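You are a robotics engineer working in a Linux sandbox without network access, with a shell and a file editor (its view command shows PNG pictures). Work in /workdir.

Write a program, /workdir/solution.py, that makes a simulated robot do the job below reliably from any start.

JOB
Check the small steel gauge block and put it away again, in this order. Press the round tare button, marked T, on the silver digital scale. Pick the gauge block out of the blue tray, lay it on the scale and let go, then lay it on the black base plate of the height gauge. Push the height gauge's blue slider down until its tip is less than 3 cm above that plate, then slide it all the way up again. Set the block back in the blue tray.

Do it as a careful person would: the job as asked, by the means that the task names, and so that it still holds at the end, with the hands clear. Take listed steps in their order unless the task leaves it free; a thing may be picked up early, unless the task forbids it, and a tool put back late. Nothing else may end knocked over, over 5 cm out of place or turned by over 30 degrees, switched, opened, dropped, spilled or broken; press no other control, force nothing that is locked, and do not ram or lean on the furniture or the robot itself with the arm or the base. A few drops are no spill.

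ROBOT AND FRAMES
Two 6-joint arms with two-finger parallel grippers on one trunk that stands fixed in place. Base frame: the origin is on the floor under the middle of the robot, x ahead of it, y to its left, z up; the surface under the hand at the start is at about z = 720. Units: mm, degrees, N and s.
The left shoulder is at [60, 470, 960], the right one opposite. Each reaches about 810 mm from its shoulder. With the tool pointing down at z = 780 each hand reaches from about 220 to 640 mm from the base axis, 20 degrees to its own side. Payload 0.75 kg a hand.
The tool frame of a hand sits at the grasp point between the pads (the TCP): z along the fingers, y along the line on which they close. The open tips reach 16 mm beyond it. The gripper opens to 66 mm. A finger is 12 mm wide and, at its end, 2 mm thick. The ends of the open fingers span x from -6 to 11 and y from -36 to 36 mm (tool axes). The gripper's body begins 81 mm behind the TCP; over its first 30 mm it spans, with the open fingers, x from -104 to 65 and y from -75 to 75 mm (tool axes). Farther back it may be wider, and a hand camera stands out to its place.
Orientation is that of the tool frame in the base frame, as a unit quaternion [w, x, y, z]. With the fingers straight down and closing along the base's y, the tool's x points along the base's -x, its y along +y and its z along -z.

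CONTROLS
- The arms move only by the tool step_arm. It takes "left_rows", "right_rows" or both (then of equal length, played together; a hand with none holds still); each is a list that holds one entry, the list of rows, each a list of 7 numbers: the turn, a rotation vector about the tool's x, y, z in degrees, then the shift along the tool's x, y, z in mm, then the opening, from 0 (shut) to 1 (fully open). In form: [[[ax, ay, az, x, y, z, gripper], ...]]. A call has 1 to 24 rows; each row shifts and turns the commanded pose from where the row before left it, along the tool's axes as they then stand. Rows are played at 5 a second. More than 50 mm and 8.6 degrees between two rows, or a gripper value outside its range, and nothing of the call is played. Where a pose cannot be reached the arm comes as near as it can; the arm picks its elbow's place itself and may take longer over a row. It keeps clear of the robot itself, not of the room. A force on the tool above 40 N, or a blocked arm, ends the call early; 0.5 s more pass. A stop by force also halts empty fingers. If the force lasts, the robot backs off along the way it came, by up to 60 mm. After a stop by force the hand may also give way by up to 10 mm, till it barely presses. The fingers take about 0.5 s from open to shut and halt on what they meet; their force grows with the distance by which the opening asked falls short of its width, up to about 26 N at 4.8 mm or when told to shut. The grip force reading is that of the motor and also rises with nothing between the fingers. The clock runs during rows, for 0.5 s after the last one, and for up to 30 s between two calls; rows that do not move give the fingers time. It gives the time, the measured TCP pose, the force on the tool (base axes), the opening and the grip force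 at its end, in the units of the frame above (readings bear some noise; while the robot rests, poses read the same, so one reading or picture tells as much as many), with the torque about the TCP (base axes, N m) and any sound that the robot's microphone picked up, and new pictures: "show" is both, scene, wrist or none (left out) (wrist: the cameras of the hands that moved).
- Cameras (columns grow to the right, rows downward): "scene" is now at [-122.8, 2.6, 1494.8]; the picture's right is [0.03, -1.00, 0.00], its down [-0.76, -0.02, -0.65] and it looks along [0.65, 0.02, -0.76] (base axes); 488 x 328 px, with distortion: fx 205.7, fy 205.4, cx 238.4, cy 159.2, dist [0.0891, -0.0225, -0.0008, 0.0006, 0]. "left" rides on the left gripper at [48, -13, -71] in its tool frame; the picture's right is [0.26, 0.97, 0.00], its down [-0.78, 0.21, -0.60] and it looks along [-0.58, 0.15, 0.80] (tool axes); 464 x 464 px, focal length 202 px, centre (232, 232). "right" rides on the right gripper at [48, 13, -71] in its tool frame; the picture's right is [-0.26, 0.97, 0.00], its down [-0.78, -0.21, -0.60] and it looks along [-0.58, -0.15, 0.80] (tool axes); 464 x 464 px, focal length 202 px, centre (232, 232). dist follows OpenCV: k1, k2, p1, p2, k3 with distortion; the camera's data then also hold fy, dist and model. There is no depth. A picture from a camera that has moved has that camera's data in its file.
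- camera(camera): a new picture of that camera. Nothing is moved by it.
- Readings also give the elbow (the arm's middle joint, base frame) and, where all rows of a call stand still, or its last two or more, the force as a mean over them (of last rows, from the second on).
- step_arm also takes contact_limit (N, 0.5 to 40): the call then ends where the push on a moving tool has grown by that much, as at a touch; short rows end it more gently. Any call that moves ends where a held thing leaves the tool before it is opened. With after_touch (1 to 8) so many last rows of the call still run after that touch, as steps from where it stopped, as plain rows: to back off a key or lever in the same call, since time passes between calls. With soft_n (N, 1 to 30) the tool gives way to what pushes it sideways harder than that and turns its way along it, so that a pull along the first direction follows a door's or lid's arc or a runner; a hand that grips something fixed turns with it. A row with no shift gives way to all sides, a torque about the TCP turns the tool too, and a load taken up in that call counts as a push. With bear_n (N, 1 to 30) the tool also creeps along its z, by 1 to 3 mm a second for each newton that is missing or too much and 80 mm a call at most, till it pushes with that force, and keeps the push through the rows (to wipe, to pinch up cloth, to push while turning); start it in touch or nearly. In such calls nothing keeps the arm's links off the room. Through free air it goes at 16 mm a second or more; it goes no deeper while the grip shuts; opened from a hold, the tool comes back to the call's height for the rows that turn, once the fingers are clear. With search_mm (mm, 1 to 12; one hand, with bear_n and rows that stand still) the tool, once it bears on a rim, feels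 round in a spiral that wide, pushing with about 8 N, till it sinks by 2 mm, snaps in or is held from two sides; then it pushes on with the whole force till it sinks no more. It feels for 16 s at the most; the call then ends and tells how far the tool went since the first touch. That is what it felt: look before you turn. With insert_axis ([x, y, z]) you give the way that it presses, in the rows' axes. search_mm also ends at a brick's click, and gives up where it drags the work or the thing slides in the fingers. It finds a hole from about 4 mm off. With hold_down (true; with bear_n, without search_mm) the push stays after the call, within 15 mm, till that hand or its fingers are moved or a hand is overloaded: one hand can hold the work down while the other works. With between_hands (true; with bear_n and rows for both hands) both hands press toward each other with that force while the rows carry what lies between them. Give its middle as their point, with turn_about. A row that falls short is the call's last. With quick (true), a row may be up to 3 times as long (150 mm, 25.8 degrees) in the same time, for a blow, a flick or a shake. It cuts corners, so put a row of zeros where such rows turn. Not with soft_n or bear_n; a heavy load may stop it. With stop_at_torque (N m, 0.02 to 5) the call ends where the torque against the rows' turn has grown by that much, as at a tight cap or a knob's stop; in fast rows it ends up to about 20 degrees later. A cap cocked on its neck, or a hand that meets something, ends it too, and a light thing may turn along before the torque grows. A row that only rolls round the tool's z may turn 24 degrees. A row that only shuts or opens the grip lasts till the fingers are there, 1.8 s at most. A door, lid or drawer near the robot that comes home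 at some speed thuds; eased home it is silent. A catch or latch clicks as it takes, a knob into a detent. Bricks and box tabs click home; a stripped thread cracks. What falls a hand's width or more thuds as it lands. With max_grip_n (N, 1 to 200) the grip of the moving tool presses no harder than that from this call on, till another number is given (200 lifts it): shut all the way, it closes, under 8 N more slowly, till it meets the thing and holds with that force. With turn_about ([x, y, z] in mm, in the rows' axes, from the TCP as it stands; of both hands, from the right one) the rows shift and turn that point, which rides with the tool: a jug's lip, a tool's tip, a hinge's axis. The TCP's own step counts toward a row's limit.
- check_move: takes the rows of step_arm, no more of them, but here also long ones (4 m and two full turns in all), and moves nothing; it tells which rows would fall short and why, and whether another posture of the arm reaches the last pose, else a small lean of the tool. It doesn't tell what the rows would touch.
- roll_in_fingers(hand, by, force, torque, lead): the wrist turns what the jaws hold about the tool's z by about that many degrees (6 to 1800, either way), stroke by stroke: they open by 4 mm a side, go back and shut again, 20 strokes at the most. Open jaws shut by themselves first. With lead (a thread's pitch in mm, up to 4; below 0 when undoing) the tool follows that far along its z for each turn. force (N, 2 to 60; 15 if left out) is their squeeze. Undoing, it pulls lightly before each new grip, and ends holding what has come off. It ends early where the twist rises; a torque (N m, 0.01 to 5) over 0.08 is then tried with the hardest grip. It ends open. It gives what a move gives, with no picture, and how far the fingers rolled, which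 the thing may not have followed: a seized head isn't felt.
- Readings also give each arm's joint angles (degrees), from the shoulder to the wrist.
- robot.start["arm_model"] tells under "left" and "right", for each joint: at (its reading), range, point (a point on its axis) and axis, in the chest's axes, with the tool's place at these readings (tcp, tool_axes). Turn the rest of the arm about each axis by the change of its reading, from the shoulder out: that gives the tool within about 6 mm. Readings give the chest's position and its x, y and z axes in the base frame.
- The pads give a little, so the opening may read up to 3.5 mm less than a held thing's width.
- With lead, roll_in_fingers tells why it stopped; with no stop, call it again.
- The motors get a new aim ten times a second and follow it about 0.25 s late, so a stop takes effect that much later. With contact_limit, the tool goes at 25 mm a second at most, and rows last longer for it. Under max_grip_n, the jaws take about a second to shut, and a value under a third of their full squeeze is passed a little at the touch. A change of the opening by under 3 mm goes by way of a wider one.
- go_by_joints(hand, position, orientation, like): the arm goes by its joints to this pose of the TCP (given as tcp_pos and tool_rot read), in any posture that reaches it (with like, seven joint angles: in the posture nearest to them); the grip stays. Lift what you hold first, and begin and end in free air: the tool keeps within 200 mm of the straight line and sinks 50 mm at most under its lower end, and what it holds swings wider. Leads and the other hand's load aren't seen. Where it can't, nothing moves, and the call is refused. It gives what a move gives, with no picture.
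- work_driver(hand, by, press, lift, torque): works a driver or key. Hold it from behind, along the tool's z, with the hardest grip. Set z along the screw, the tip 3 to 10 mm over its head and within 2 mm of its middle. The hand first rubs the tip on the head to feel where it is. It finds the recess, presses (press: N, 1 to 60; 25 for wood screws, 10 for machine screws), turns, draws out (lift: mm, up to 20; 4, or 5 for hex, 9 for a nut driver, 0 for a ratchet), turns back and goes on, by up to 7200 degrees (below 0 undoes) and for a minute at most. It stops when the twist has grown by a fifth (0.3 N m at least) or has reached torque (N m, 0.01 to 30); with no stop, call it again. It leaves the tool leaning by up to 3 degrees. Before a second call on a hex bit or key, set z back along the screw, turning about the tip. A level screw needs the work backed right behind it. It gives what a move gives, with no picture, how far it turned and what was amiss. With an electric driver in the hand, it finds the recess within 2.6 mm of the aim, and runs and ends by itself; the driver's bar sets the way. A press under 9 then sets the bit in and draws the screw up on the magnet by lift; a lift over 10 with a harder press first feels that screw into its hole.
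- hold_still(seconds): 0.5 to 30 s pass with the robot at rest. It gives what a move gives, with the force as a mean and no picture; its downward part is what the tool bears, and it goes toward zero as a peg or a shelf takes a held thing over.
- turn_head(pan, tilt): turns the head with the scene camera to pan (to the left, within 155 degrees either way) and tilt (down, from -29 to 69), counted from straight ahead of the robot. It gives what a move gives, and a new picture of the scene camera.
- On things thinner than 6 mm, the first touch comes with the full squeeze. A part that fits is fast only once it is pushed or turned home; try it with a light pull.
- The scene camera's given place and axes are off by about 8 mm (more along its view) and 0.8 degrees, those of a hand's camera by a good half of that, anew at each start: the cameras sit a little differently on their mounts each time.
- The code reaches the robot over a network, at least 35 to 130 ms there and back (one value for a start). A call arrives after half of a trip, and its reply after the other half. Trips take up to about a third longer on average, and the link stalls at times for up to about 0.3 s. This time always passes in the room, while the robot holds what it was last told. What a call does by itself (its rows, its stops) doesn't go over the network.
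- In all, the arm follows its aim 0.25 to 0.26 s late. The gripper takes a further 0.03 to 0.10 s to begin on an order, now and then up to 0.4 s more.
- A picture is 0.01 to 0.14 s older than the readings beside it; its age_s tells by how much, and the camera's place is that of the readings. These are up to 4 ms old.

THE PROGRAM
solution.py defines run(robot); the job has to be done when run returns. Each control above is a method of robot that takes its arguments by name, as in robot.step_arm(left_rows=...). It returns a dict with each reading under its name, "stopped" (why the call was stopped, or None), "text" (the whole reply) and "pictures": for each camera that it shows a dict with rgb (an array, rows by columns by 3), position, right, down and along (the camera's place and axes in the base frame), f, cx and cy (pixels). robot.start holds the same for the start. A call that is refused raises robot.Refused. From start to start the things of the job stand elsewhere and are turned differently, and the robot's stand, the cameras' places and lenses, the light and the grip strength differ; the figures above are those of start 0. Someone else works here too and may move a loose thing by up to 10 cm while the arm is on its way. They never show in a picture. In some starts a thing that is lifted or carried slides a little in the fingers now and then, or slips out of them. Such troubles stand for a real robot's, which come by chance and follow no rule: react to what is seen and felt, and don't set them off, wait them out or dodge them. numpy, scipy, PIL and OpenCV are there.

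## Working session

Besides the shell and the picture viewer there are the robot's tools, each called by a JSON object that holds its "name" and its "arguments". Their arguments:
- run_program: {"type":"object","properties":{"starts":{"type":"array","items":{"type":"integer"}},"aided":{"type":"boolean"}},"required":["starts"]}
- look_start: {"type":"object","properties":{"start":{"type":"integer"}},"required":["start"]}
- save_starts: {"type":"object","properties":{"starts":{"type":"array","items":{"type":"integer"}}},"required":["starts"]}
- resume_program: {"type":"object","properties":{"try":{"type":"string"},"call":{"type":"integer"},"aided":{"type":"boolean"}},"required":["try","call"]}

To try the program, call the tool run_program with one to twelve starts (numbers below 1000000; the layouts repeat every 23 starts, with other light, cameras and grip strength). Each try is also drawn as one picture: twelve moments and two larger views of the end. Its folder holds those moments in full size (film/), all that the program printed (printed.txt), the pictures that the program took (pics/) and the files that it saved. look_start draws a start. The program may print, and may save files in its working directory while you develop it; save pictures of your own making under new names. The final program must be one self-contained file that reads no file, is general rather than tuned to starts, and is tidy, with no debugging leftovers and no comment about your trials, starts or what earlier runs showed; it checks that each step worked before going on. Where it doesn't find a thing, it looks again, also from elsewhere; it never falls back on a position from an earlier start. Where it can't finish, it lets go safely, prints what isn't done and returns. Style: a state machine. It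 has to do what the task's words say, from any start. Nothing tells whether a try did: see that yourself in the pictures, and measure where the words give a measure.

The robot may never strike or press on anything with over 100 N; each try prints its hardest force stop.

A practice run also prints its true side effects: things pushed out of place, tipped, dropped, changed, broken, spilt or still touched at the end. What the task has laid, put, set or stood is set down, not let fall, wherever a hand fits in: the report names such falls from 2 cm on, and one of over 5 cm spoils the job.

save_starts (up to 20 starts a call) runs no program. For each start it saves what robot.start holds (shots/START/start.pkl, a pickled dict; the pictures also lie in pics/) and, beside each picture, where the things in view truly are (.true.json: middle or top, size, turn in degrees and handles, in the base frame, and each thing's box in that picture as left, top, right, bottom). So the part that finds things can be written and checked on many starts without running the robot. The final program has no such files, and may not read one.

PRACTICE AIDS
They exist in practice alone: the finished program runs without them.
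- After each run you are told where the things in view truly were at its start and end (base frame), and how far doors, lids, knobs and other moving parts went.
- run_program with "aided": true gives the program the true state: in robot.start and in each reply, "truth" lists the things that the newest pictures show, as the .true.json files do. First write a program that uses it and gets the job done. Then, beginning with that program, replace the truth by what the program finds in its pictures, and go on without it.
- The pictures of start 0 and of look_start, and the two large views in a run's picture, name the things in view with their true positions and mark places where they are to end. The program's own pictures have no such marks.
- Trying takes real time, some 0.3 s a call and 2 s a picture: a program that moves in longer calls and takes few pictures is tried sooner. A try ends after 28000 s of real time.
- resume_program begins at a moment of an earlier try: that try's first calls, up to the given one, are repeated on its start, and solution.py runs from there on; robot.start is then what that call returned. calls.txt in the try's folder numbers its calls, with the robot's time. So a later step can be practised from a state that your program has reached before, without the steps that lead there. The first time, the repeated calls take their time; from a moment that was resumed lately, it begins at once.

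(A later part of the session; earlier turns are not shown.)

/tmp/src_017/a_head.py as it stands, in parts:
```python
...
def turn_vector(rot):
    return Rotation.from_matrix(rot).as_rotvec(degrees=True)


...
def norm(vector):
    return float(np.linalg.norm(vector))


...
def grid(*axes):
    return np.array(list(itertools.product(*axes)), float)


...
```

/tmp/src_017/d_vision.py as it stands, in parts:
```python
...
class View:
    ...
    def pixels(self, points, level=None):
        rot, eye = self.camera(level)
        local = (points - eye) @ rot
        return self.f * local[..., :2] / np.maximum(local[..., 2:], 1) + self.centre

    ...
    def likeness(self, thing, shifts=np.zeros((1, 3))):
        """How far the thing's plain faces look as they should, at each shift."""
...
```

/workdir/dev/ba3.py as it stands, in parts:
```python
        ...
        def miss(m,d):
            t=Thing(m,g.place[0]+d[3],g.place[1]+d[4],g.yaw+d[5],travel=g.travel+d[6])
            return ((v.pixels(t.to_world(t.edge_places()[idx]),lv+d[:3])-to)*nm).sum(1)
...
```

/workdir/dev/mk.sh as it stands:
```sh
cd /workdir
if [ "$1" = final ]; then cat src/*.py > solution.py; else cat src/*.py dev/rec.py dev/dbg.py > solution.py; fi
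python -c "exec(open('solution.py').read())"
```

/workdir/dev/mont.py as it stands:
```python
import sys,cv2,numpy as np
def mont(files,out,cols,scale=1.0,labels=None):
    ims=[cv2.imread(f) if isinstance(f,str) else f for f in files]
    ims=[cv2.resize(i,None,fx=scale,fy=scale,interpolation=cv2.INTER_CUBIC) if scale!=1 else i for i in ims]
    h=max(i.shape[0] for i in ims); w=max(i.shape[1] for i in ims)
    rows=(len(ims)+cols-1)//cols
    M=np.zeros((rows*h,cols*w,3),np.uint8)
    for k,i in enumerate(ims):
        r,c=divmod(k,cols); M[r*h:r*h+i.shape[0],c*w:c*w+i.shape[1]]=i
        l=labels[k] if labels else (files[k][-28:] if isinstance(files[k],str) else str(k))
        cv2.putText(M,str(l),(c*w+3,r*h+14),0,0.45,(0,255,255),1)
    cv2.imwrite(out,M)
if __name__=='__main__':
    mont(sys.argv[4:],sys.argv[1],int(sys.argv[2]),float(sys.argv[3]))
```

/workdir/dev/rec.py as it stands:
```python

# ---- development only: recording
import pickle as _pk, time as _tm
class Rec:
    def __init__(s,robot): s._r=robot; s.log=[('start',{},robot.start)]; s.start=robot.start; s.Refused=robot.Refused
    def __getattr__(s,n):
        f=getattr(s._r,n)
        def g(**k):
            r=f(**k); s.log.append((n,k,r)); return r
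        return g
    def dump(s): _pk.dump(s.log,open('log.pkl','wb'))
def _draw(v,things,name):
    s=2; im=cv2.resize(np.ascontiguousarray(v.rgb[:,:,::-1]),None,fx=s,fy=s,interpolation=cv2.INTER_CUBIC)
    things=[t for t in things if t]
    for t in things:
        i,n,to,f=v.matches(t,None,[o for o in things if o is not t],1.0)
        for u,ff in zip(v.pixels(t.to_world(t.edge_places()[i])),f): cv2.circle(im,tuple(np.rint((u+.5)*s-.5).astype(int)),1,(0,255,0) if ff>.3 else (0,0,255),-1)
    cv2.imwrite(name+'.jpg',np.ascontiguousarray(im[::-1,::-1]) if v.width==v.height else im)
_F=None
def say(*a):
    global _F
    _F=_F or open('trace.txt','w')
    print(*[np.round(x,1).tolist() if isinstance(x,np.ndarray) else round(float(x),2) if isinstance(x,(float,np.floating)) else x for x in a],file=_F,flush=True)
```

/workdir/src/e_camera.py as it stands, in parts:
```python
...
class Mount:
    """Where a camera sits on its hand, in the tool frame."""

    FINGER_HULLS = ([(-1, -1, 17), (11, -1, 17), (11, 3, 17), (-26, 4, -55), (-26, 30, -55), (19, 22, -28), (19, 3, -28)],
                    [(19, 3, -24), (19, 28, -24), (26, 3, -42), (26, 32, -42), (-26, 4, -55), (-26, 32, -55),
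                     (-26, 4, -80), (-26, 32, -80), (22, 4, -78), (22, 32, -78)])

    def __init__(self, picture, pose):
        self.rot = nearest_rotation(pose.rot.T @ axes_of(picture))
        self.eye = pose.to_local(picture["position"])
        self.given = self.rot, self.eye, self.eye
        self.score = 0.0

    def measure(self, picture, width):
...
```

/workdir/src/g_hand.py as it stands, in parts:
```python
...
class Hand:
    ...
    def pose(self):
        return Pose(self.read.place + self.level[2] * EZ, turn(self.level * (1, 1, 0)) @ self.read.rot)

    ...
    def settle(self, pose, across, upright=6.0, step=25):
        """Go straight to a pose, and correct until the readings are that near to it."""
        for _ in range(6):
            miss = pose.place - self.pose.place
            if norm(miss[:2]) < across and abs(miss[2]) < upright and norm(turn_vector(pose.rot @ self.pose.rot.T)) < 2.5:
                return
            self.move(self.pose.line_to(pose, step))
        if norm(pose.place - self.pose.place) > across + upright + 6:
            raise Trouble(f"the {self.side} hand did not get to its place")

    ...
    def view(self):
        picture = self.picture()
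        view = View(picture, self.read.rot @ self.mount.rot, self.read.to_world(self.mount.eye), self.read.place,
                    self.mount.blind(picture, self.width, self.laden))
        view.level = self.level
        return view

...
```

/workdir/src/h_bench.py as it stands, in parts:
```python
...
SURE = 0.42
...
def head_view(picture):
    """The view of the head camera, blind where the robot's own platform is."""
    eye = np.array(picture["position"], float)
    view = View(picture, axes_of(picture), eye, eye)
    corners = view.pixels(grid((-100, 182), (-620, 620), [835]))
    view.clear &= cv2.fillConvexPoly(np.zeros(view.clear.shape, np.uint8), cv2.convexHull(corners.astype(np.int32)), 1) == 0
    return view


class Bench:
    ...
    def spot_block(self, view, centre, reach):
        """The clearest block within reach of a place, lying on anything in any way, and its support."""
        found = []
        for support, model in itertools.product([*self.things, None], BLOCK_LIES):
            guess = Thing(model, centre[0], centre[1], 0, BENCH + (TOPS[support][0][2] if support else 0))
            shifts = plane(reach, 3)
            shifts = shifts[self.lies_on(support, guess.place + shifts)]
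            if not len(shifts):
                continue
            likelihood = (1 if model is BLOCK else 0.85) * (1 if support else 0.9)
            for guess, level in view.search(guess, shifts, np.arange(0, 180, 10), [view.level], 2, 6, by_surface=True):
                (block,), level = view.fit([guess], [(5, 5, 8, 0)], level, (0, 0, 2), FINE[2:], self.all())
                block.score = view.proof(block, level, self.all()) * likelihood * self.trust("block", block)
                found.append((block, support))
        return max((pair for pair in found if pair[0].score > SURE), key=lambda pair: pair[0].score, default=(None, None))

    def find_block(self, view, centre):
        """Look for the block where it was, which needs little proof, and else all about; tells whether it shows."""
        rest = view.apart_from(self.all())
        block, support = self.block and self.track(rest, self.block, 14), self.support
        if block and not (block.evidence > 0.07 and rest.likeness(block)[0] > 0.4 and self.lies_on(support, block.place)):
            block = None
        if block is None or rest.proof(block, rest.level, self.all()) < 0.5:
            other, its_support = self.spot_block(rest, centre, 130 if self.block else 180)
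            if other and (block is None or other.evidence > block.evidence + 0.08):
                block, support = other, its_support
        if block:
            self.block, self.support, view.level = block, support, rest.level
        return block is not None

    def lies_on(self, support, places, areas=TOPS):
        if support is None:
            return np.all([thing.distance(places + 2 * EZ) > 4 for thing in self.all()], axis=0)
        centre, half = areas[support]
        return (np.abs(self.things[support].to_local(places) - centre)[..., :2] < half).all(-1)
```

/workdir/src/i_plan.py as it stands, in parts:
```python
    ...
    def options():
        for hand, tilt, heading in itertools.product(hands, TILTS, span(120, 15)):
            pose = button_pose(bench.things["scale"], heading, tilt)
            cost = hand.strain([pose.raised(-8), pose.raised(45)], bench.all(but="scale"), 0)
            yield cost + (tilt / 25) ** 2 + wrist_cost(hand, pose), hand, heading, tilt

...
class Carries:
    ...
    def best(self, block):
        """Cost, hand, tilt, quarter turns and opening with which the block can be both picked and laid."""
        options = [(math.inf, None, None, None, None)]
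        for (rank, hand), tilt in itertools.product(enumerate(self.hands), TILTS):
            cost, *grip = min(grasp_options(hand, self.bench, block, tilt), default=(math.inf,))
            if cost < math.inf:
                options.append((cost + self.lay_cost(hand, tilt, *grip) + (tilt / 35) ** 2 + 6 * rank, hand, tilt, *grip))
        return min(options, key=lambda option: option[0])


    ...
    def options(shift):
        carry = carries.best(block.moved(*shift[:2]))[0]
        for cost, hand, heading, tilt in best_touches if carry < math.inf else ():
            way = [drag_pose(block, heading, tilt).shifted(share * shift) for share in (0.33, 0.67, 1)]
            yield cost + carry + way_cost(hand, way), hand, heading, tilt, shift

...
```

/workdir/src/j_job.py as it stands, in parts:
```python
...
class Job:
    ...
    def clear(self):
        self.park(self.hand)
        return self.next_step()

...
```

```bash
cd /workdir; cat > /tmp/e.py <<'EOF'
import sys; sys.path.insert(0,'dev'); from ed import *
sub('e_camera','''    FINGER_HULLS = ([(-1, -1, 17), (11, -1, 17), (11, 3, 17), (-26, 4, -55), (-26, 30, -55), (19, 22, -28), (19, 3, -28)],
''','''    FINGER_HULLS = ([(-1, -1, 17), (11, -1, 17), (11, 3, 17), (-26, 4, -55), (-26, 30, -55), (19, 22, -28),
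                     (19, 3, -28)],
''')
sub('g_hand','''            miss = pose.place - self.pose.place
            if norm(miss[:2]) < across and abs(miss[2]) < upright and norm(turn_vector(pose.rot @ self.pose.rot.T)) < 2.5:
''','''            miss, twist = pose.place - self.pose.place, turn_vector(pose.rot @ self.pose.rot.T)
            if norm(miss[:2]) < across and abs(miss[2]) < upright and norm(twist) < 2.5:
''')
sub('h_bench','''    corners = view.pixels(grid((-100, 182), (-620, 620), [835]))
    view.clear &= cv2.fillConvexPoly(np.zeros(view.clear.shape, np.uint8), cv2.convexHull(corners.astype(np.int32)), 1) == 0
''','''    platform = cv2.convexHull(view.pixels(grid((-100, 182), (-620, 620), [835])).astype(np.int32))
    view.clear &= cv2.fillConvexPoly(np.zeros(view.clear.shape, np.uint8), platform, 1) == 0
''')
sub('h_bench','''                found.append((block, support))
        return max((pair for pair in found if pair[0].score > SURE), key=lambda pair: pair[0].score, default=(None, None))
''','''                if block.score > SURE:
                    found.append((block, support))
        return max(found, key=lambda pair: pair[0].score, default=(None, None))
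''')
sub('h_bench','''        if block and not (block.evidence > 0.07 and rest.likeness(block)[0] > 0.4 and self.lies_on(support, block.place)):
''','''        if block and (block.evidence < 0.07 or rest.likeness(block)[0] < 0.4 or not self.lies_on(support, block.place)):
''')
sub('i_plan','''                options.append((cost + self.lay_cost(hand, tilt, *grip) + (tilt / 35) ** 2 + 6 * rank, hand, tilt, *grip))
''','''                cost += self.lay_cost(hand, tilt, *grip) + (tilt / 35) ** 2 + 6 * rank
                options.append((cost, hand, tilt, *grip))
''')
import glob,re
for f in sorted(glob.glob('src/*.py')):
    s=open(f).read()
    s=re.sub(r'\n{4,}','\n\n\n',s).strip('\n')+'\n'
    if 'a_head' not in f: s='\n\n'+s
    open(f,'w').write(s)
EOF
python /tmp/e.py; awk 'length>120{print FILENAME": "FNR": "length}' src/*.py; sh dev/mk.sh
```

```text
(no output)
```

{"name": "run_program", "arguments": {"starts": [48,49,50,51,52,53,54,55,56,57,58,59]}}

```text
start 48: the program ran to its end; ended at 337 s after 164 calls; force stops 0; side effects: none; picture: runs/020_start48/film.png
truly, at the start (base frame, mm): digital scale tare button middle [450.0, -35.0, 739.0], slid to -0.0 (shut 0.0, open 2.0); gauge block middle [416.0, 200.0, 728.0], turned -90.0 degrees; digital scale pan top [554.0, 20.0, 738.0], turned -90.0 degrees; height gauge plate top [584.0, 300.0, 760.0], turned -90.0 degrees; gauge slider middle [671.0, 297.0, 908.0], slid to 1.5 (shut 0.0, open 90.0); parts tray top [416.0, 200.0, 724.0], turned 0.0 degrees; digital scale middle [536.0, 20.0, 729.0], turned -90.0 degrees; parts tray middle [416.0, 200.0, 737.0], turned 0.0 degrees
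truly, at the end (base frame, mm): digital scale tare button middle [450.0, -35.0, 739.0], slid to -0.0 (shut 0.0, open 2.0); gauge block middle [421.0, 198.0, 728.0], turned -91.0 degrees; digital scale pan top [554.0, 20.0, 738.0], turned -90.0 degrees; height gauge plate top [585.0, 300.0, 760.0], turned -90.0 degrees; gauge slider middle [672.0, 297.0, 909.0], slid to 0.1 (shut 0.0, open 90.0); parts tray top [416.0, 200.0, 724.0], turned 0.0 degrees
truly, parts that move: digital scale tare button slides from 0 (shut) to 2 (open) mm: -0 at the start, -0 to 2 on the way, -0 at the end; gauge slider slides from 0 (shut) to 90 (open) mm: 1.5 at the start, -0 to 84 on the way, 0.1 at the end
The job is done.

start 49: the program ran to its end; ended at 350 s after 158 calls; force stops 0; side effects: none; picture: runs/020_start49/film.png
truly, at the start (base frame, mm): digital scale tare button middle [384.0, -40.0, 739.0], slid to -0.0 (shut 0.0, open 2.0); gauge block middle [350.0, 195.0, 728.0], turned -90.0 degrees; digital scale pan top [488.0, 15.0, 738.0], turned -90.0 degrees; height gauge plate top [518.0, 295.0, 760.0], turned -90.0 degrees; gauge slider middle [605.0, 292.0, 908.0], slid to 1.5 (shut 0.0, open 90.0); parts tray top [350.0, 195.0, 724.0], turned 0.0 degrees; digital scale middle [470.0, 15.0, 729.0], turned -90.0 degrees; parts tray middle [350.0, 195.0, 737.0], turned 0.0 degrees
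truly, at the end (base frame, mm): digital scale tare button middle [384.0, -40.0, 739.0], slid to -0.0 (shut 0.0, open 2.0); gauge block middle [354.0, 194.0, 728.0], turned -92.0 degrees; digital scale pan top [488.0, 15.0, 738.0], turned -90.0 degrees; height gauge plate top [518.0, 295.0, 760.0], turned -90.0 degrees; gauge slider middle [605.0, 292.0, 909.0], slid to 0.1 (shut 0.0, open 90.0); parts tray top [350.0, 195.0, 724.0], turned 0.0 degrees
truly, parts that move: digital scale tare button slides from 0 (shut) to 2 (open) mm: -0 at the start, -0 to 2 on the way, -0 at the end; gauge slider slides from 0 (shut) to 90 (open) mm: 1.5 at the start, -0 to 75.5 on the way, 0.1 at the end
The job is done.

start 50: the program ran to its end; ended at 436 s after 194 calls; force stops 0; side effects: none; picture: runs/020_start50/film.png
truly, at the start (base frame, mm): digital scale tare button middle [364.0, -35.0, 739.0], slid to -0.0 (shut 0.0, open 2.0); gauge block middle [330.0, 200.0, 728.0], turned -90.0 degrees; digital scale pan top [468.0, 20.0, 738.0], turned -90.0 degrees; height gauge plate top [498.0, 300.0, 760.0], turned -90.0 degrees; gauge slider middle [585.0, 297.0, 908.0], slid to 1.5 (shut 0.0, open 90.0); parts tray top [330.0, 200.0, 724.0], turned 0.0 degrees; digital scale middle [450.0, 20.0, 729.0], turned -90.0 degrees; parts tray middle [330.0, 200.0, 737.0], turned 0.0 degrees
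truly, at the end (base frame, mm): gauge block middle [330.0, 198.0, 728.0], turned -92.0 degrees; digital scale pan top [468.0, 20.0, 738.0], turned -90.0 degrees; height gauge plate top [498.0, 300.0, 760.0], turned -90.0 degrees; gauge slider middle [585.0, 297.0, 909.0], slid to 0.1 (shut 0.0, open 90.0); parts tray top [330.0, 200.0, 724.0], turned 0.0 degrees
truly, parts that move: digital scale tare button slides from 0 (shut) to 2 (open) mm: -0 at the start, -0 to 2 on the way, -0 at the end; gauge slider slides from 0 (shut) to 90 (open) mm: 1.5 at the start, -0 to 76.3 on the way, 0.1 at the end
Could not pick up the block: the block slipped out of the fingers.
Could not lay the block down: the block slipped out of the fingers.
The job is done.

start 51: the program ran to its end; ended at 343 s after 166 calls; force stops 0; side effects: none; picture: runs/020_start51/film.png
truly, at the start (base frame, mm): digital scale tare button middle [322.0, -371.0, 739.0], slid to -0.0 (shut 0.0, open 2.0); gauge block middle [464.0, -181.0, 728.0], turned -135.0 degrees; digital scale pan top [434.0, -406.0, 738.0], turned -135.0 degrees; height gauge plate top [653.0, -229.0, 760.0], turned -135.0 degrees; gauge slider middle [713.0, -293.0, 908.0], slid to 1.5 (shut 0.0, open 90.0); parts tray top [464.0, -181.0, 724.0], turned -45.0 degrees; digital scale middle [422.0, -393.0, 729.0], turned -135.0 degrees; milled part middle [735.0, 571.0, 946.0], turned -135.0 degrees; milled part middle [819.0, 486.0, 976.0], turned -135.0 degrees; parts tray middle [464.0, -181.0, 737.0], turned -45.0 degrees
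truly, at the end (base frame, mm): digital scale tare button middle [322.0, -371.0, 739.0], slid to -0.0 (shut 0.0, open 2.0); gauge block middle [467.0, -184.0, 728.0], turned -137.0 degrees; digital scale pan top [434.0, -406.0, 738.0], turned -135.0 degrees; height gauge plate top [655.0, -229.0, 760.0], turned -134.0 degrees; gauge slider middle [715.0, -292.0, 909.0], slid to 0.1 (shut 0.0, open 90.0); parts tray top [462.0, -183.0, 724.0], turned -45.0 degrees; digital scale middle [422.0, -393.0, 729.0], turned -135.0 degrees; aluminium blank middle [475.0, -595.0, 732.0], turned -132.0 degrees
truly, parts that move: digital scale tare button slides from 0 (shut) to 2 (open) mm: -0 at the start, -0 to 2 on the way, -0 at the end; gauge slider slides from 0 (shut) to 90 (open) mm: 1.5 at the start, -0 to 77.1 on the way, 0.1 at the end
Could not pick up the block: the block has moved.
The job is done.

start 52: the program ran to its end; ended at 919 s after 244 calls; force stops 1, the hardest at 40 N; side effects: none; picture: runs/020_start52/film.png
truly, at the start (base frame, mm): gauge block middle [400.0, 321.0, 728.0], turned -90.0 degrees; digital scale pan top [538.0, 141.0, 738.0], turned -90.0 degrees; height gauge plate top [568.0, 421.0, 760.0], turned -90.0 degrees; gauge slider middle [655.0, 418.0, 908.0], slid to 1.5 (shut 0.0, open 90.0); parts tray top [400.0, 321.0, 724.0], turned 0.0 degrees
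truly, at the end (base frame, mm): gauge block middle [476.0, 452.0, 730.0], turned -20.0 degrees; digital scale pan top [538.0, 141.0, 738.0], turned -90.0 degrees; height gauge plate top [568.0, 421.0, 760.0], turned -90.0 degrees; gauge slider middle [655.0, 418.0, 909.0], slid to 0.0 (shut 0.0, open 90.0); parts tray top [400.0, 321.0, 724.0], turned 0.0 degrees; parts tray middle [400.0, 321.0, 737.0], turned 0.0 degrees
truly, parts that move: gauge slider slides from 0 (shut) to 90 (open) mm: 1.5 at the start, -0 to 78.2 on the way, 0 at the end; digital scale tare button slides from 0 (shut) to 2 (open) mm: -0 at the start, -0 to 2 on the way, -0 at the end
Could not pick up the block: the block slipped out of the fingers.
Could not pick up the block: the block was not where it had been.
Could not slide the slider up: the left arm was stopped: stopped in row 2 (left hand): the force on the tool passed its limit at 40 N (the readings are from after the stop); the commanded pose is now the measured one.
Could not lay the block down: the block slipped out of the fingers.
Could not pick up the block: the block did not show.
Could not pick up the block: the block did not show.
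Could not pick up the block: the block was not where it had been.
Could not drag the block to where it can be picked up: the block was not where it had been.
Could not drag the block to where it can be picked up: the block was not where it had been.
Could not drag the block to where it can be picked up: the block was not where it had been.
Could not drag the block to where it can be picked up: no hand can get at the block.
Could not drag the block to where it can be picked up: no hand can get at the block.
Could not drag the block to where it can be picked up: no hand can get at the block.
Not done: set the block back in the tray; take the hands away.

start 53: the program ran to its end; ended at 364 s after 181 calls; force stops 0; side effects: none; picture: runs/020_start53/film.png
truly, at the start (base frame, mm): digital scale tare button middle [334.0, -187.0, 739.0], slid to -0.0 (shut 0.0, open 2.0); gauge block middle [300.0, 48.0, 728.0], turned -90.0 degrees; digital scale pan top [438.0, -132.0, 738.0], turned -90.0 degrees; height gauge plate top [468.0, 148.0, 760.0], turned -90.0 degrees; gauge slider middle [555.0, 145.0, 908.0], slid to 1.5 (shut 0.0, open 90.0); parts tray top [300.0, 48.0, 724.0], turned 0.0 degrees; parts tray middle [300.0, 48.0, 737.0], turned 0.0 degrees; digital scale middle [420.0, -132.0, 729.0], turned -90.0 degrees; height gauge middle [495.0, 148.0, 858.0], turned -90.0 degrees
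truly, at the end (base frame, mm): digital scale tare button middle [334.0, -187.0, 739.0], slid to -0.0 (shut 0.0, open 2.0); gauge block middle [299.0, 45.0, 728.0], turned -93.0 degrees; digital scale pan top [438.0, -132.0, 738.0], turned -90.0 degrees; height gauge plate top [468.0, 148.0, 760.0], turned -90.0 degrees; gauge slider middle [555.0, 145.0, 909.0], slid to 0.1 (shut 0.0, open 90.0); parts tray top [300.0, 43.0, 724.0], turned 0.0 degrees; wiping cloth middle [505.0, 480.0, 730.0], turned -87.0 degrees
truly, parts that move: digital scale tare button slides from 0 (shut) to 2 (open) mm: -0 at the start, -0 to 2 on the way, -0 at the end; gauge slider slides from 0 (shut) to 90 (open) mm: 1.5 at the start, -0 to 75.6 on the way, 0.1 at the end
The job is done.

start 54: the program ran to its end; ended at 336 s after 163 calls; force stops 0; side effects: none; picture: runs/020_start54/film.png
truly, at the start (base frame, mm): digital scale tare button middle [384.0, -156.0, 739.0], slid to -0.0 (shut 0.0, open 2.0); gauge block middle [350.0, 79.0, 728.0], turned -90.0 degrees; digital scale pan top [488.0, -101.0, 738.0], turned -90.0 degrees; height gauge plate top [518.0, 179.0, 760.0], turned -90.0 degrees; gauge slider middle [605.0, 176.0, 908.0], slid to 1.5 (shut 0.0, open 90.0); parts tray top [350.0, 79.0, 724.0], turned 0.0 degrees; digital scale middle [470.0, -101.0, 729.0], turned -90.0 degrees; parts tray middle [350.0, 79.0, 737.0], turned 0.0 degrees
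truly, at the end (base frame, mm): digital scale tare button middle [384.0, -156.0, 739.0], slid to -0.0 (shut 0.0, open 2.0); gauge block middle [346.0, 76.0, 728.0], turned -89.0 degrees; digital scale pan top [488.0, -101.0, 738.0], turned -90.0 degrees; height gauge plate top [518.0, 179.0, 760.0], turned -90.0 degrees; gauge slider middle [605.0, 176.0, 908.0], slid to 1.4 (shut 0.0, open 90.0); parts tray top [346.0, 80.0, 724.0], turned 0.0 degrees
truly, parts that move: digital scale tare button slides from 0 (shut) to 2 (open) mm: -0 at the start, -0 to 2 on the way, -0 at the end; gauge slider slides from 0 (shut) to 90 (open) mm: 1.5 at the start, -0 to 77.1 on the way, 1.4 at the end
The job is done.

start 55: the program ran to its end; ended at 336 s after 164 calls; force stops 0; side effects: none; picture: runs/020_start55/film.png
truly, at the start (base frame, mm): digital scale tare button middle [384.0, -149.0, 739.0], slid to -0.0 (shut 0.0, open 2.0); gauge block middle [350.0, 86.0, 728.0], turned -90.0 degrees; digital scale pan top [488.0, -94.0, 738.0], turned -90.0 degrees; height gauge plate top [518.0, 186.0, 760.0], turned -90.0 degrees; gauge slider middle [605.0, 183.0, 908.0], slid to 1.5 (shut 0.0, open 90.0); parts tray top [350.0, 86.0, 724.0], turned 0.0 degrees; parts tray middle [350.0, 86.0, 737.0], turned 0.0 degrees; digital scale middle [470.0, -94.0, 729.0], turned -90.0 degrees
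truly, at the end (base frame, mm): digital scale tare button middle [384.0, -149.0, 739.0], slid to -0.0 (shut 0.0, open 2.0); gauge block middle [344.0, 86.0, 728.0], turned -91.0 degrees; digital scale pan top [488.0, -94.0, 738.0], turned -90.0 degrees; height gauge plate top [521.0, 189.0, 760.0], turned -87.0 degrees; gauge slider middle [608.0, 190.0, 909.0], slid to 0.1 (shut 0.0, open 90.0); parts tray top [350.0, 86.0, 724.0], turned 0.0 degrees
truly, parts that move: digital scale tare button slides from 0 (shut) to 2 (open) mm: -0 at the start, -0 to 2 on the way, -0 at the end; gauge slider slides from 0 (shut) to 90 (open) mm: 1.5 at the start, -0 to 75.5 on the way, 0.1 at the end
The job is done.

start 56: the program ran to its end; ended at 332 s after 152 calls; force stops 0; side effects: none; picture: runs/020_start56/film.png
truly, at the start (base frame, mm): digital scale tare button middle [443.0, 170.0, 739.0], slid to -0.0 (shut 0.0, open 2.0); gauge block middle [253.0, 313.0, 728.0], turned -45.0 degrees; digital scale pan top [478.0, 283.0, 738.0], turned -45.0 degrees; height gauge plate top [301.0, 502.0, 760.0], turned -45.0 degrees; gauge slider middle [365.0, 561.0, 908.0], slid to 1.5 (shut 0.0, open 90.0); parts tray top [253.0, 313.0, 724.0], turned 45.0 degrees; height gauge middle [320.0, 521.0, 858.0], turned -45.0 degrees; parts tray middle [253.0, 313.0, 737.0], turned 45.0 degrees
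truly, at the end (base frame, mm): gauge block middle [255.0, 310.0, 728.0], turned -46.0 degrees; digital scale pan top [478.0, 283.0, 738.0], turned -45.0 degrees; height gauge plate top [301.0, 502.0, 760.0], turned -45.0 degrees; gauge slider middle [365.0, 562.0, 909.0], slid to 0.1 (shut 0.0, open 90.0); parts tray top [253.0, 313.0, 724.0], turned 45.0 degrees; height gauge middle [320.0, 521.0, 858.0], turned -45.0 degrees; parts tray middle [253.0, 313.0, 737.0], turned 45.0 degrees; chip brush middle [525.0, 500.0, 728.0], turned -39.0 degrees
truly, parts that move: digital scale tare button slides from 0 (shut) to 2 (open) mm: -0 at the start, -0 to 2 on the way, -0 at the end; gauge slider slides from 0 (shut) to 90 (open) mm: 1.5 at the start, -0 to 71.4 on the way, 0.1 at the end
The job is done.

start 57: the program ran to its end; ended at 333 s after 162 calls; force stops 0; side effects: none; picture: runs/020_start57/film.png
truly, at the start (base frame, mm): digital scale tare button middle [434.0, -33.0, 739.0], slid to -0.0 (shut 0.0, open 2.0); gauge block middle [400.0, 202.0, 728.0], turned -90.0 degrees; digital scale pan top [538.0, 22.0, 738.0], turned -90.0 degrees; height gauge plate top [568.0, 302.0, 760.0], turned -90.0 degrees; gauge slider middle [655.0, 299.0, 908.0], slid to 1.5 (shut 0.0, open 90.0); parts tray top [400.0, 202.0, 724.0], turned 0.0 degrees; parts tray middle [400.0, 202.0, 737.0], turned 0.0 degrees; digital scale middle [520.0, 22.0, 729.0], turned -90.0 degrees; height gauge middle [595.0, 302.0, 858.0], turned -90.0 degrees
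truly, at the end (base frame, mm): gauge block middle [390.0, 200.0, 728.0], turned -90.0 degrees; digital scale pan top [538.0, 22.0, 738.0], turned -90.0 degrees; height gauge plate top [568.0, 302.0, 760.0], turned -90.0 degrees; gauge slider middle [655.0, 299.0, 909.0], slid to 0.1 (shut 0.0, open 90.0); parts tray top [400.0, 202.0, 724.0], turned 0.0 degrees
truly, parts that move: digital scale tare button slides from 0 (shut) to 2 (open) mm: -0 at the start, -0 to 2 on the way, -0 at the end; gauge slider slides from 0 (shut) to 90 (open) mm: 1.5 at the start, -0 to 75.2 on the way, 0.1 at the end
The job is done.

start 58: the program ran to its end; ended at 450 s after 180 calls; force stops 0; side effects: none; picture: runs/020_start58/film.png
truly, at the start (base frame, mm): digital scale tare button middle [434.0, 65.0, 739.0], slid to -0.0 (shut 0.0, open 2.0); gauge block middle [400.0, 300.0, 728.0], turned -90.0 degrees; digital scale pan top [538.0, 120.0, 738.0], turned -90.0 degrees; height gauge plate top [568.0, 400.0, 760.0], turned -90.0 degrees; gauge slider middle [655.0, 397.0, 908.0], slid to 1.5 (shut 0.0, open 90.0); parts tray top [400.0, 300.0, 724.0], turned 0.0 degrees; parts tray middle [400.0, 300.0, 737.0], turned 0.0 degrees; height gauge middle [595.0, 400.0, 858.0], turned -90.0 degrees; digital scale middle [520.0, 120.0, 729.0], turned -90.0 degrees
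truly, at the end (base frame, mm): digital scale tare button middle [434.0, 65.0, 739.0], slid to -0.0 (shut 0.0, open 2.0); gauge block middle [401.0, 301.0, 728.0], turned 89.0 degrees; digital scale pan top [538.0, 120.0, 738.0], turned -90.0 degrees; height gauge plate top [568.0, 400.0, 760.0], turned -90.0 degrees; gauge slider middle [655.0, 397.0, 909.0], slid to 0.1 (shut 0.0, open 90.0); parts tray top [400.0, 300.0, 724.0], turned 0.0 degrees; parts tray middle [400.0, 300.0, 737.0], turned 0.0 degrees
truly, parts that move: digital scale tare button slides from 0 (shut) to 2 (open) mm: -0 at the start, -0 to 2 on the way, -0 at the end; gauge slider slides from 0 (shut) to 90 (open) mm: 1.5 at the start, -0 to 75.3 on the way, 0.1 at the end
Could not pick up the block: the block was not where it had been.
The job is done.

start 59: the program ran to its end; ended at 332 s after 159 calls; force stops 0; side effects: none; picture: runs/020_start59/film.png
truly, at the start (base frame, mm): digital scale tare button middle [384.0, 94.0, 739.0], slid to -0.0 (shut 0.0, open 2.0); gauge block middle [350.0, 329.0, 728.0], turned -90.0 degrees; digital scale pan top [488.0, 149.0, 738.0], turned -90.0 degrees; height gauge plate top [518.0, 429.0, 760.0], turned -90.0 degrees; gauge slider middle [605.0, 426.0, 908.0], slid to 1.5 (shut 0.0, open 90.0); parts tray top [350.0, 329.0, 724.0], turned 0.0 degrees
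truly, at the end (base frame, mm): gauge block middle [347.0, 330.0, 728.0], turned 90.0 degrees; digital scale pan top [488.0, 149.0, 738.0], turned -90.0 degrees; height gauge plate top [518.0, 429.0, 760.0], turned -90.0 degrees; gauge slider middle [605.0, 426.0, 906.0], slid to 3.2 (shut 0.0, open 90.0); parts tray top [350.0, 329.0, 724.0], turned 0.0 degrees; parts tray middle [350.0, 329.0, 737.0], turned 0.0 degrees; height gauge middle [545.0, 429.0, 858.0], turned -90.0 degrees
truly, parts that move: digital scale tare button slides from 0 (shut) to 2 (open) mm: -0 at the start, -0 to 2 on the way, -0 at the end; gauge slider slides from 0 (shut) to 90 (open) mm: 1.5 at the start, -0 to 75.9 on the way, 3.2 at the end
The job is done.
```

```bash
cd /workdir; python dev/sum.py 020 | cut -c1-700; R=runs/020_start52; grep -nE "^ +[0-9]+(sv|fb|tr|sl)|^==|^!!|carry|plan_" $R/trace.txt | tail -90 | cut -c1-150
```

```text
020_start48 337s |find 03ov.46 |tare s-1 |pick |seek s+1n |lay s+1 |check |pick s-1n |lay s+3 |check |DN |UP F39 F35 F35 |pick s-0n |lay s+1 |check |clear
020_start49 350s |find 02ov.35 03ov.2 04ov.43 05ov.45 |tare s+2 |pick |seek s+0n |lay s+1 |check |pick 20fb.45 s-2n |lay s+2 |check |DN |UP |pick s-2n |lay s+2 |check |clear
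020_start50 436s |find 03ov.46 |tare s+1 |pick |seek s-1n !!the block slipped out of the fingers!! |pick |seek s-1n |lay s+0 |check |pick s-0n |lay !!the block slipped out of the fingers!! |pick |seek s+1n |lay s+0 |check |DN |UP |pick s-1n |lay s-0 |check |clear
020_start51 343s |find 03ov.48 |tare s+2 |pick |seek s+0n |lay s+0 |check |pick s-1n |lay s+4 |check |DN |UP |pick !!the block has moved!! |pick s-1n |lay s+2 |check |clear
020_start52 919s |find 03ov.49 |tare s-0 |pick |seek s-2n !!the block slipped out of the fingers!! |pick |seek s-1n |lay s+1 |check 22fb.49 |pick 24fb.42 25fbX !!the block was not where it had been!! |pick |seek s-1n |lay s+4 |check |DN |UP !!the left arm was stopped: stopped in row 2 (lef!! |UP |pick s+1n |lay !!the block slipped out of the fingers!! |pick |seek 51fbX 53fbX 55fbX 57fbX 59fbX !!the block did not show!! !!the block did not show!! |pick |seek 61fbX 62sv.49 63fbX 65fbX 67fbX 69fbX !!the block did not show!! !!the block did not show!! |pick |seek 71fbX 73fbL1.46 75fbX !!the block was not where it had been!! |pick |seek 77fbX |drag 81fbX !!the block was not where it had been!! |p
020_start53 364s |find 03ov.41 04ov.42 05ov.47 |tare s-1 |pick |seek s-3n |lay s+2 |check |pick s-2n |lay s+1 |check |DN |UP |pick F35 s+1n |lay s+1 |check |clear
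020_start54 336s |find 03ov.46 |tare s-0 |pick |seek s-1n |lay s-1 |check |pick s-1n |lay s+1 |check |DN |UP |pick s-2n |lay 36tr.48 s+2 |check |clear
020_start55 336s |find 03ov.46 |tare s-0 |pick |seek s-2n |lay s+1 |check |pick s-0n |lay 22tr.49 s+1 |check |DN |UP |pick s-0n |lay s-0 |check |clear
020_start56 332s |find 03ov.47 |tare s+0 |pick |seek s-1n |lay s+0 |check |pick s+0n |lay 22tr.47 s-1 |check |DN |UP |pick s+0n |lay 36trX s-1 |check |clear
020_start57 333s |find 03ov.48 |tare s-0 |pick |seek s-2n |lay s+1 |check 16fb.45 |pick 18fb.49 s+0n |lay s+1 |check |DN |UP |pick s+1n |lay s+2 |check |clear
020_start58 450s |find |tare s-1 |pick |seek s-1n |lay s+1 |check |pick 20fbX !!the block was not where it had been!! |pick |seek 22fbX s-0n |lay s+1 |check |DN |UP |pick s-0n |lay s+2 |check |clear
020_start59 332s |find 03ov.45 |tare s-1 |pick |seek s-1n |lay s+2 |check |pick s-2n |lay s+3 |check |DN |UP |pick s-2n |lay s+2 |check |clear
298:  57fb FAIL lv [2.7, -2.9, 2.5] gauge 11.2s
301:  58sv OK gauge 0.55 0.45 [594.5, 423.4, 720.0] 3.49 -0.82 lv [4.2, -2.1, 4.8]  1.9s
302:  59fb FAIL lv [4.2, -2.1, 4.8] gauge 13.2s
303:!! the block did not show
304:!! the block did not show
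305:== recover 6 call 202
306:== pick 6 call 202
307:== seek_block 6 call 202
310:  60sv OK tray 0.59 0.63 [403.6, 334.8, 720.0] 5.22 0.0 lv [1.8, -3.4, 3.3]  2.3s
311:  61fb FAIL lv [1.8, -3.4, 3.3] gauge 13.7s
314:  62sv OK tray 0.49 0.77 [399.4, 351.4, 720.0] 6.11 0.0 lv [0.4, -0.7, 6.3]  2.4s
315:  63fb FAIL lv [0.4, -0.7, 6.3] gauge 14.0s
318:  64sv OK tray 0.68 0.64 [392.2, 326.5, 720.0] 4.47 0.0 lv [1.6, -2.4, 3.2]  2.1s
319:  65fb FAIL lv [1.6, -2.4, 3.2] gauge 12.6s
322:  66sv OK gauge 0.58 0.49 [587.4, 434.1, 720.0] 4.38 0.24 lv [3.2, -2.4, 7.8]  2.2s
323:  67fb FAIL lv [3.2, -2.4, 7.8] gauge 13.3s
326:  68sv OK scale 0.65 0.83 [518.6, 160.4, 720.0] 4.63 0.0 lv [1.6, -3.3, 5.8]  2.3s
327:  69fb FAIL lv [1.6, -3.3, 5.8] gauge 13.6s
328:!! the block did not show
329:!! the block did not show
330:== recover 6 call 212
331:== pick 6 call 212
332:== seek_block 6 call 212
335:  70sv OK tray 0.62 0.73 [420.4, 327.1, 720.0] 4.39 0.0 lv [4.3, -0.5, -4.6]  2.2s
336:  71fb FAIL lv [4.3, -0.5, -4.6] gauge 13.3s
339:  72sv OK tray 0.64 0.77 [385.9, 339.1, 720.0] 3.71 0.0 lv [0.5, 0.4, 3.7]  2.1s
340:  73fb OK 1 0.46 0.75 [230.8, 328.1, 720.0] 118.9 0.0 lv [0.5, 0.4, 3.7] None 13.1s
341:  carry 4.65 left 20 1 59.0
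344:  74sv OK tray 0.67 0.25 [407.0, 323.9, 720.0] 4.57 0.0 lv [1.6, -4.9, -0.3]  1.7s
345:  75fb FAIL lv [1.6, -4.9, -0.3] None 7.8s
346:!! the block was not where it had been
347:== recover 6 call 222
348:== pick 6 call 222
349:== seek_block 6 call 222
352:  76sv OK tray 0.62 0.46 [399.2, 339.3, 720.0] 4.95 0.0 lv [1.9, -2.7, 7.6]  1.9s
353:  77fb FAIL lv [1.9, -2.7, 7.6] None 13.2s
356:  78sv OK tray 0.58 0.6 [400.1, 357.7, 720.0] 5.67 0.0 lv [-0.4, -1.6, 3.7]  2.1s
357:  79fb OK 0 0.52 0.34 [346.1, 414.6, 720.0] 44.3 0.0 lv [-0.4, -1.6, 3.7] None 13.8s
358:  carry inf None None None None
359:== drag 6 call 226
360:  plan_drag left -80.0 20 [-3.2, 31.8, 0.0] 11.5s
363:  80sv OK tray 0.66 0.63 [410.7, 322.3, 720.0] 5.02 0.0 lv [4.0, -0.5, 2.2]  2.1s
364:  81fb FAIL lv [4.0, -0.5, 2.2] None 6.8s
365:!! the block was not where it had been
366:== recover 6 call 229
367:== pick 6 call 229
368:== seek_block 6 call 229
371:  82sv OK tray 0.6 0.7 [415.0, 328.7, 720.0] 4.09 0.0 lv [4.7, -0.8, 1.8]  2.3s
372:  83fb FAIL lv [4.7, -0.8, 1.8] None 12.9s
375:  84sv OK tray 0.67 0.62 [424.6, 322.7, 720.0] 5.36 0.0 lv [4.0, -0.0, -4.6]  1.9s
376:  85fb OK 0 0.57 0.33 [358.2, 349.8, 724.0] 90.76 0.0 lv [4.0, -0.0, -4.6] tray 10.3s
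377:  carry inf None None None None
378:== drag 6 call 233
379:  plan_drag left -80.0 3 [28.3, 15.0, 0.0] 4.9s
382:  86sv OK tray 0.68 0.52 [400.5, 327.5, 720.0] 4.6 0.0 lv [3.0, -2.5, 2.8]  1.4s
383:  87fb FAIL lv [3.0, -2.5, 2.8] tray 6.3s
384:!! the block was not where it had been
385:== recover 6 call 235
386:== pick 6 call 235
387:== seek_block 6 call 235
390:  88sv OK tray 0.66 0.63 [401.6, 328.1, 720.0] 4.62 0.0 lv [2.8, -2.2, 6.7]  1.7s
391:  89fb FAIL lv [2.8, -2.2, 6.7] tray 9.8s
394:  90sv OK tray 0.64 0.68 [426.9, 330.7, 720.0] 5.01 0.0 lv [4.3, 0.5, -1.8]  1.6s
395:  91fb OK 0 0.42 0.39 [368.1, 275.0, 724.0] 115.66 0.0 lv [4.3, 0.5, -1.8] tray 9.4s
396:  carry inf None None None None
397:== drag 6 call 239
398:  plan_drag left -20.0 3 [-2.8, 31.9, 0.0] 2.9s
401:  92sv OK tray 0.68 0.63 [390.6, 328.4, 720.0] 4.06 0.0 lv [2.3, -2.5, 1.3]  1.6s
402:  93fb FAIL lv [2.3, -2.5, 1.3] tray 6.0s
403:!! the block was not where it had been
404:== recover 6 call 241
405:== pick 6 call 241
406:== seek_block 6 call 241
409:  94sv OK tray 0.67 0.67 [386.2, 347.3, 720.0] 3.33 0.0 lv [-0.0, -0.2, 6.3]  1.9s
410:  95fb OK 2 0.5 0.75 [171.9, 303.3, 720.0] 111.97 0.0 lv [-0.0, -0.2, 6.3] None 10.2s
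411:  carry inf None None None None
412:== drag 6 call 243
413:!! no hand can get at the block
414:== recover 6 call 243
415:== pick 6 call 243
416:  carry inf None None None None
417:== drag 6 call 243
418:!! no hand can get at the block
419:== recover 6 call 243
420:== pick 6 call 243
421:  carry inf None None None None
422:== drag 6 call 243
423:!! no hand can get at the block
424:== recover 6 call 243
425:== recover 6 call 243
```

```bash
cd /workdir; R=runs/020_start52; sed -n 262,297p $R/trace.txt | cut -c1-170; python dev/mont.py /workdir/v/m.jpg 4 0.55 $R/51fb.jpg $R/53fb.jpg $R/55fb.jpg $R/57fb.jpg $R/59fb.jpg $R/61fb.jpg $R/63fb.jpg $R/65fb.jpg $R/67fb.jpg $R/71fb.jpg $R/73fb.jpg $R/79fb.jpg
```

```text
   #179 l 419.7 1 [534.5, 428.5, 830.2] miss [0.3, -0.3, 0.2] F [-11.8, 0.1, 3.9] w 44.0 0.1 j 25.3
   #180 l 420.5 0 [534.8, 428.6, 830.3] miss  F [-11.4, 0.3, 3.5] w 44.0 0.0 j 25.3
  48fb OK 0 0.65 0.58 [533.8, 425.9, 760.0] -181.98 0.0 lv [3.8, -1.1, 2.8] gauge 1.8s
   #181 l 423.6 2 [540.0, 426.5, 801.1] miss [5.9, 0.6, 3.1] F [3.1, 0.2, 6.7] w 44.0 0.1 j 29.0
   #182 l 424.6 1 [533.9, 426.2, 796.7] miss [-0.2, 0.3, -1.3] F [3.2, 0.3, 3.9] w 44.0 0.1 j 29.0
   #183 l 425.4 0 [533.6, 426.2, 796.4] miss  F [2.7, 1.2, 1.8] w 44.0 0.1 j 29.0
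  49fb OK 0 0.69 0.75 [533.9, 427.0, 760.0] -181.98 0.0 lv [3.6, -1.1, 2.6] gauge 2.2s
   #184 l 428.7 1 [532.4, 425.7, 790.5] miss [-1.8, -1.3, 0.3] F [-3.0, -0.6, 6.7] w 44.0 0.0 j 29.7
   #185 l 429.7 1 [532.5, 426.0, 785.1] miss [-1.7, -1.0, -1.2] F [-8.1, 0.6, 6.5] w 44.0 0.0 j 30.5
   #186 l 430.7 1 [534.4, 427.7, 782.9] miss [0.2, 0.7, 0.3] F [-9.2, 0.4, 5.1] w 44.0 0.0 j 30.8
  sink None miss [0.2, 0.7, 0.9]
   #187 l 432.3 0 [536.3, 427.6, 783.0] miss  F [-7.5, 1.3, 3.4] w 19.0 22.4 j 30.9
   #188 l 433.7 3 [529.0, 428.4, 797.9] miss [-7.3, 0.8, -20.1] F [-1.2, 0.4, -11.3] w 19.0 21.7 j 28.7
   #189 l 434.9 2 [536.7, 428.4, 817.5] miss [0.4, 0.8, -0.5] F [-0.3, 0.7, -10.8] w 19.0 21.9 j 26.5
== lay 6 call 189
   #190 l 438.0 8 [397.1, 335.9, 873.1] miss [11.8, 9.1, 4.9] F [-9.4, 4.1, 2.9] w 0.1 17.6 j 4.5 stopped in row 9 (left hand): the held thing left the tool; the commande
!! the block slipped out of the fingers
== recover 6 call 190
== pick 6 call 190
== seek_block 6 call 190
   #191 l 439.8 4 [383.8, 334.5, 869.8] miss [1.6, -1.3, 0.3] F [-11.0, 3.5, -0.7] w 0.1 17.1 j 5.7
   #192 l 441.6 0 [384.3, 334.9, 869.8] miss  F [-9.6, 3.6, 0.7] w 65.5 0.0 j 5.8
   #193 l 442.4 0 [384.3, 334.8, 869.9] miss  F [-8.6, 3.4, 1.4] w 65.5 0.0 j 5.8
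  50sv OK tray 0.7 0.63 [399.7, 327.4, 720.0] 4.64 0.0 lv [2.7, -3.7, 1.3]  2.4s
  51fb FAIL lv [2.7, -3.7, 1.3] gauge 15.0s
   #194 l 463.8 14 [398.4, 270.2, 854.4] miss [1.1, 1.3, -0.6] F [-11.3, 10.2, 1.7] w 65.5 0.1 j 30.0
   #195 l 464.6 0 [398.5, 270.0, 854.5] miss  F [-11.1, 10.1, 1.3] w 65.5 0.1 j 30.1
  52sv OK tray 0.69 0.67 [391.9, 328.0, 720.0] 4.67 0.0 lv [1.3, -2.6, 2.8]  2.2s
  53fb FAIL lv [1.3, -2.6, 2.8] gauge 12.0s
   #197 l 489.7 45 [403.7, 396.2, 850.3] miss [-2.8, -1.8, -8.7] F [13.8, 0.9, -6.4] w 65.5 0.0 j 17.3
   #198 l 490.5 0 [403.6, 396.3, 850.4] miss  F [13.3, 0.7, -6.0] w 65.5 0.0 j 17.3
  54sv OK tray 0.69 0.6 [413.0, 319.6, 720.0] 3.99 0.0 lv [3.5, -2.0, -4.4]  2.1s
  55fb FAIL lv [3.5, -2.0, -4.4] gauge 14.9s
   #199 l 510.5 9 [512.6, 167.4, 895.6] miss [0.7, 2.5, 8.1] F [-17.3, 11.0, -1.3] w 65.5 0.0 j 35.0
   #200 l 511.3 0 [512.8, 167.2, 895.7] miss  F [-16.8, 10.5, -2.2] w 65.5 0.1 j 35.2
  56sv OK scale 0.76 0.7 [517.8, 148.7, 720.0] 3.51 0.0 lv [2.7, -2.9, 2.5]  1.9s
```

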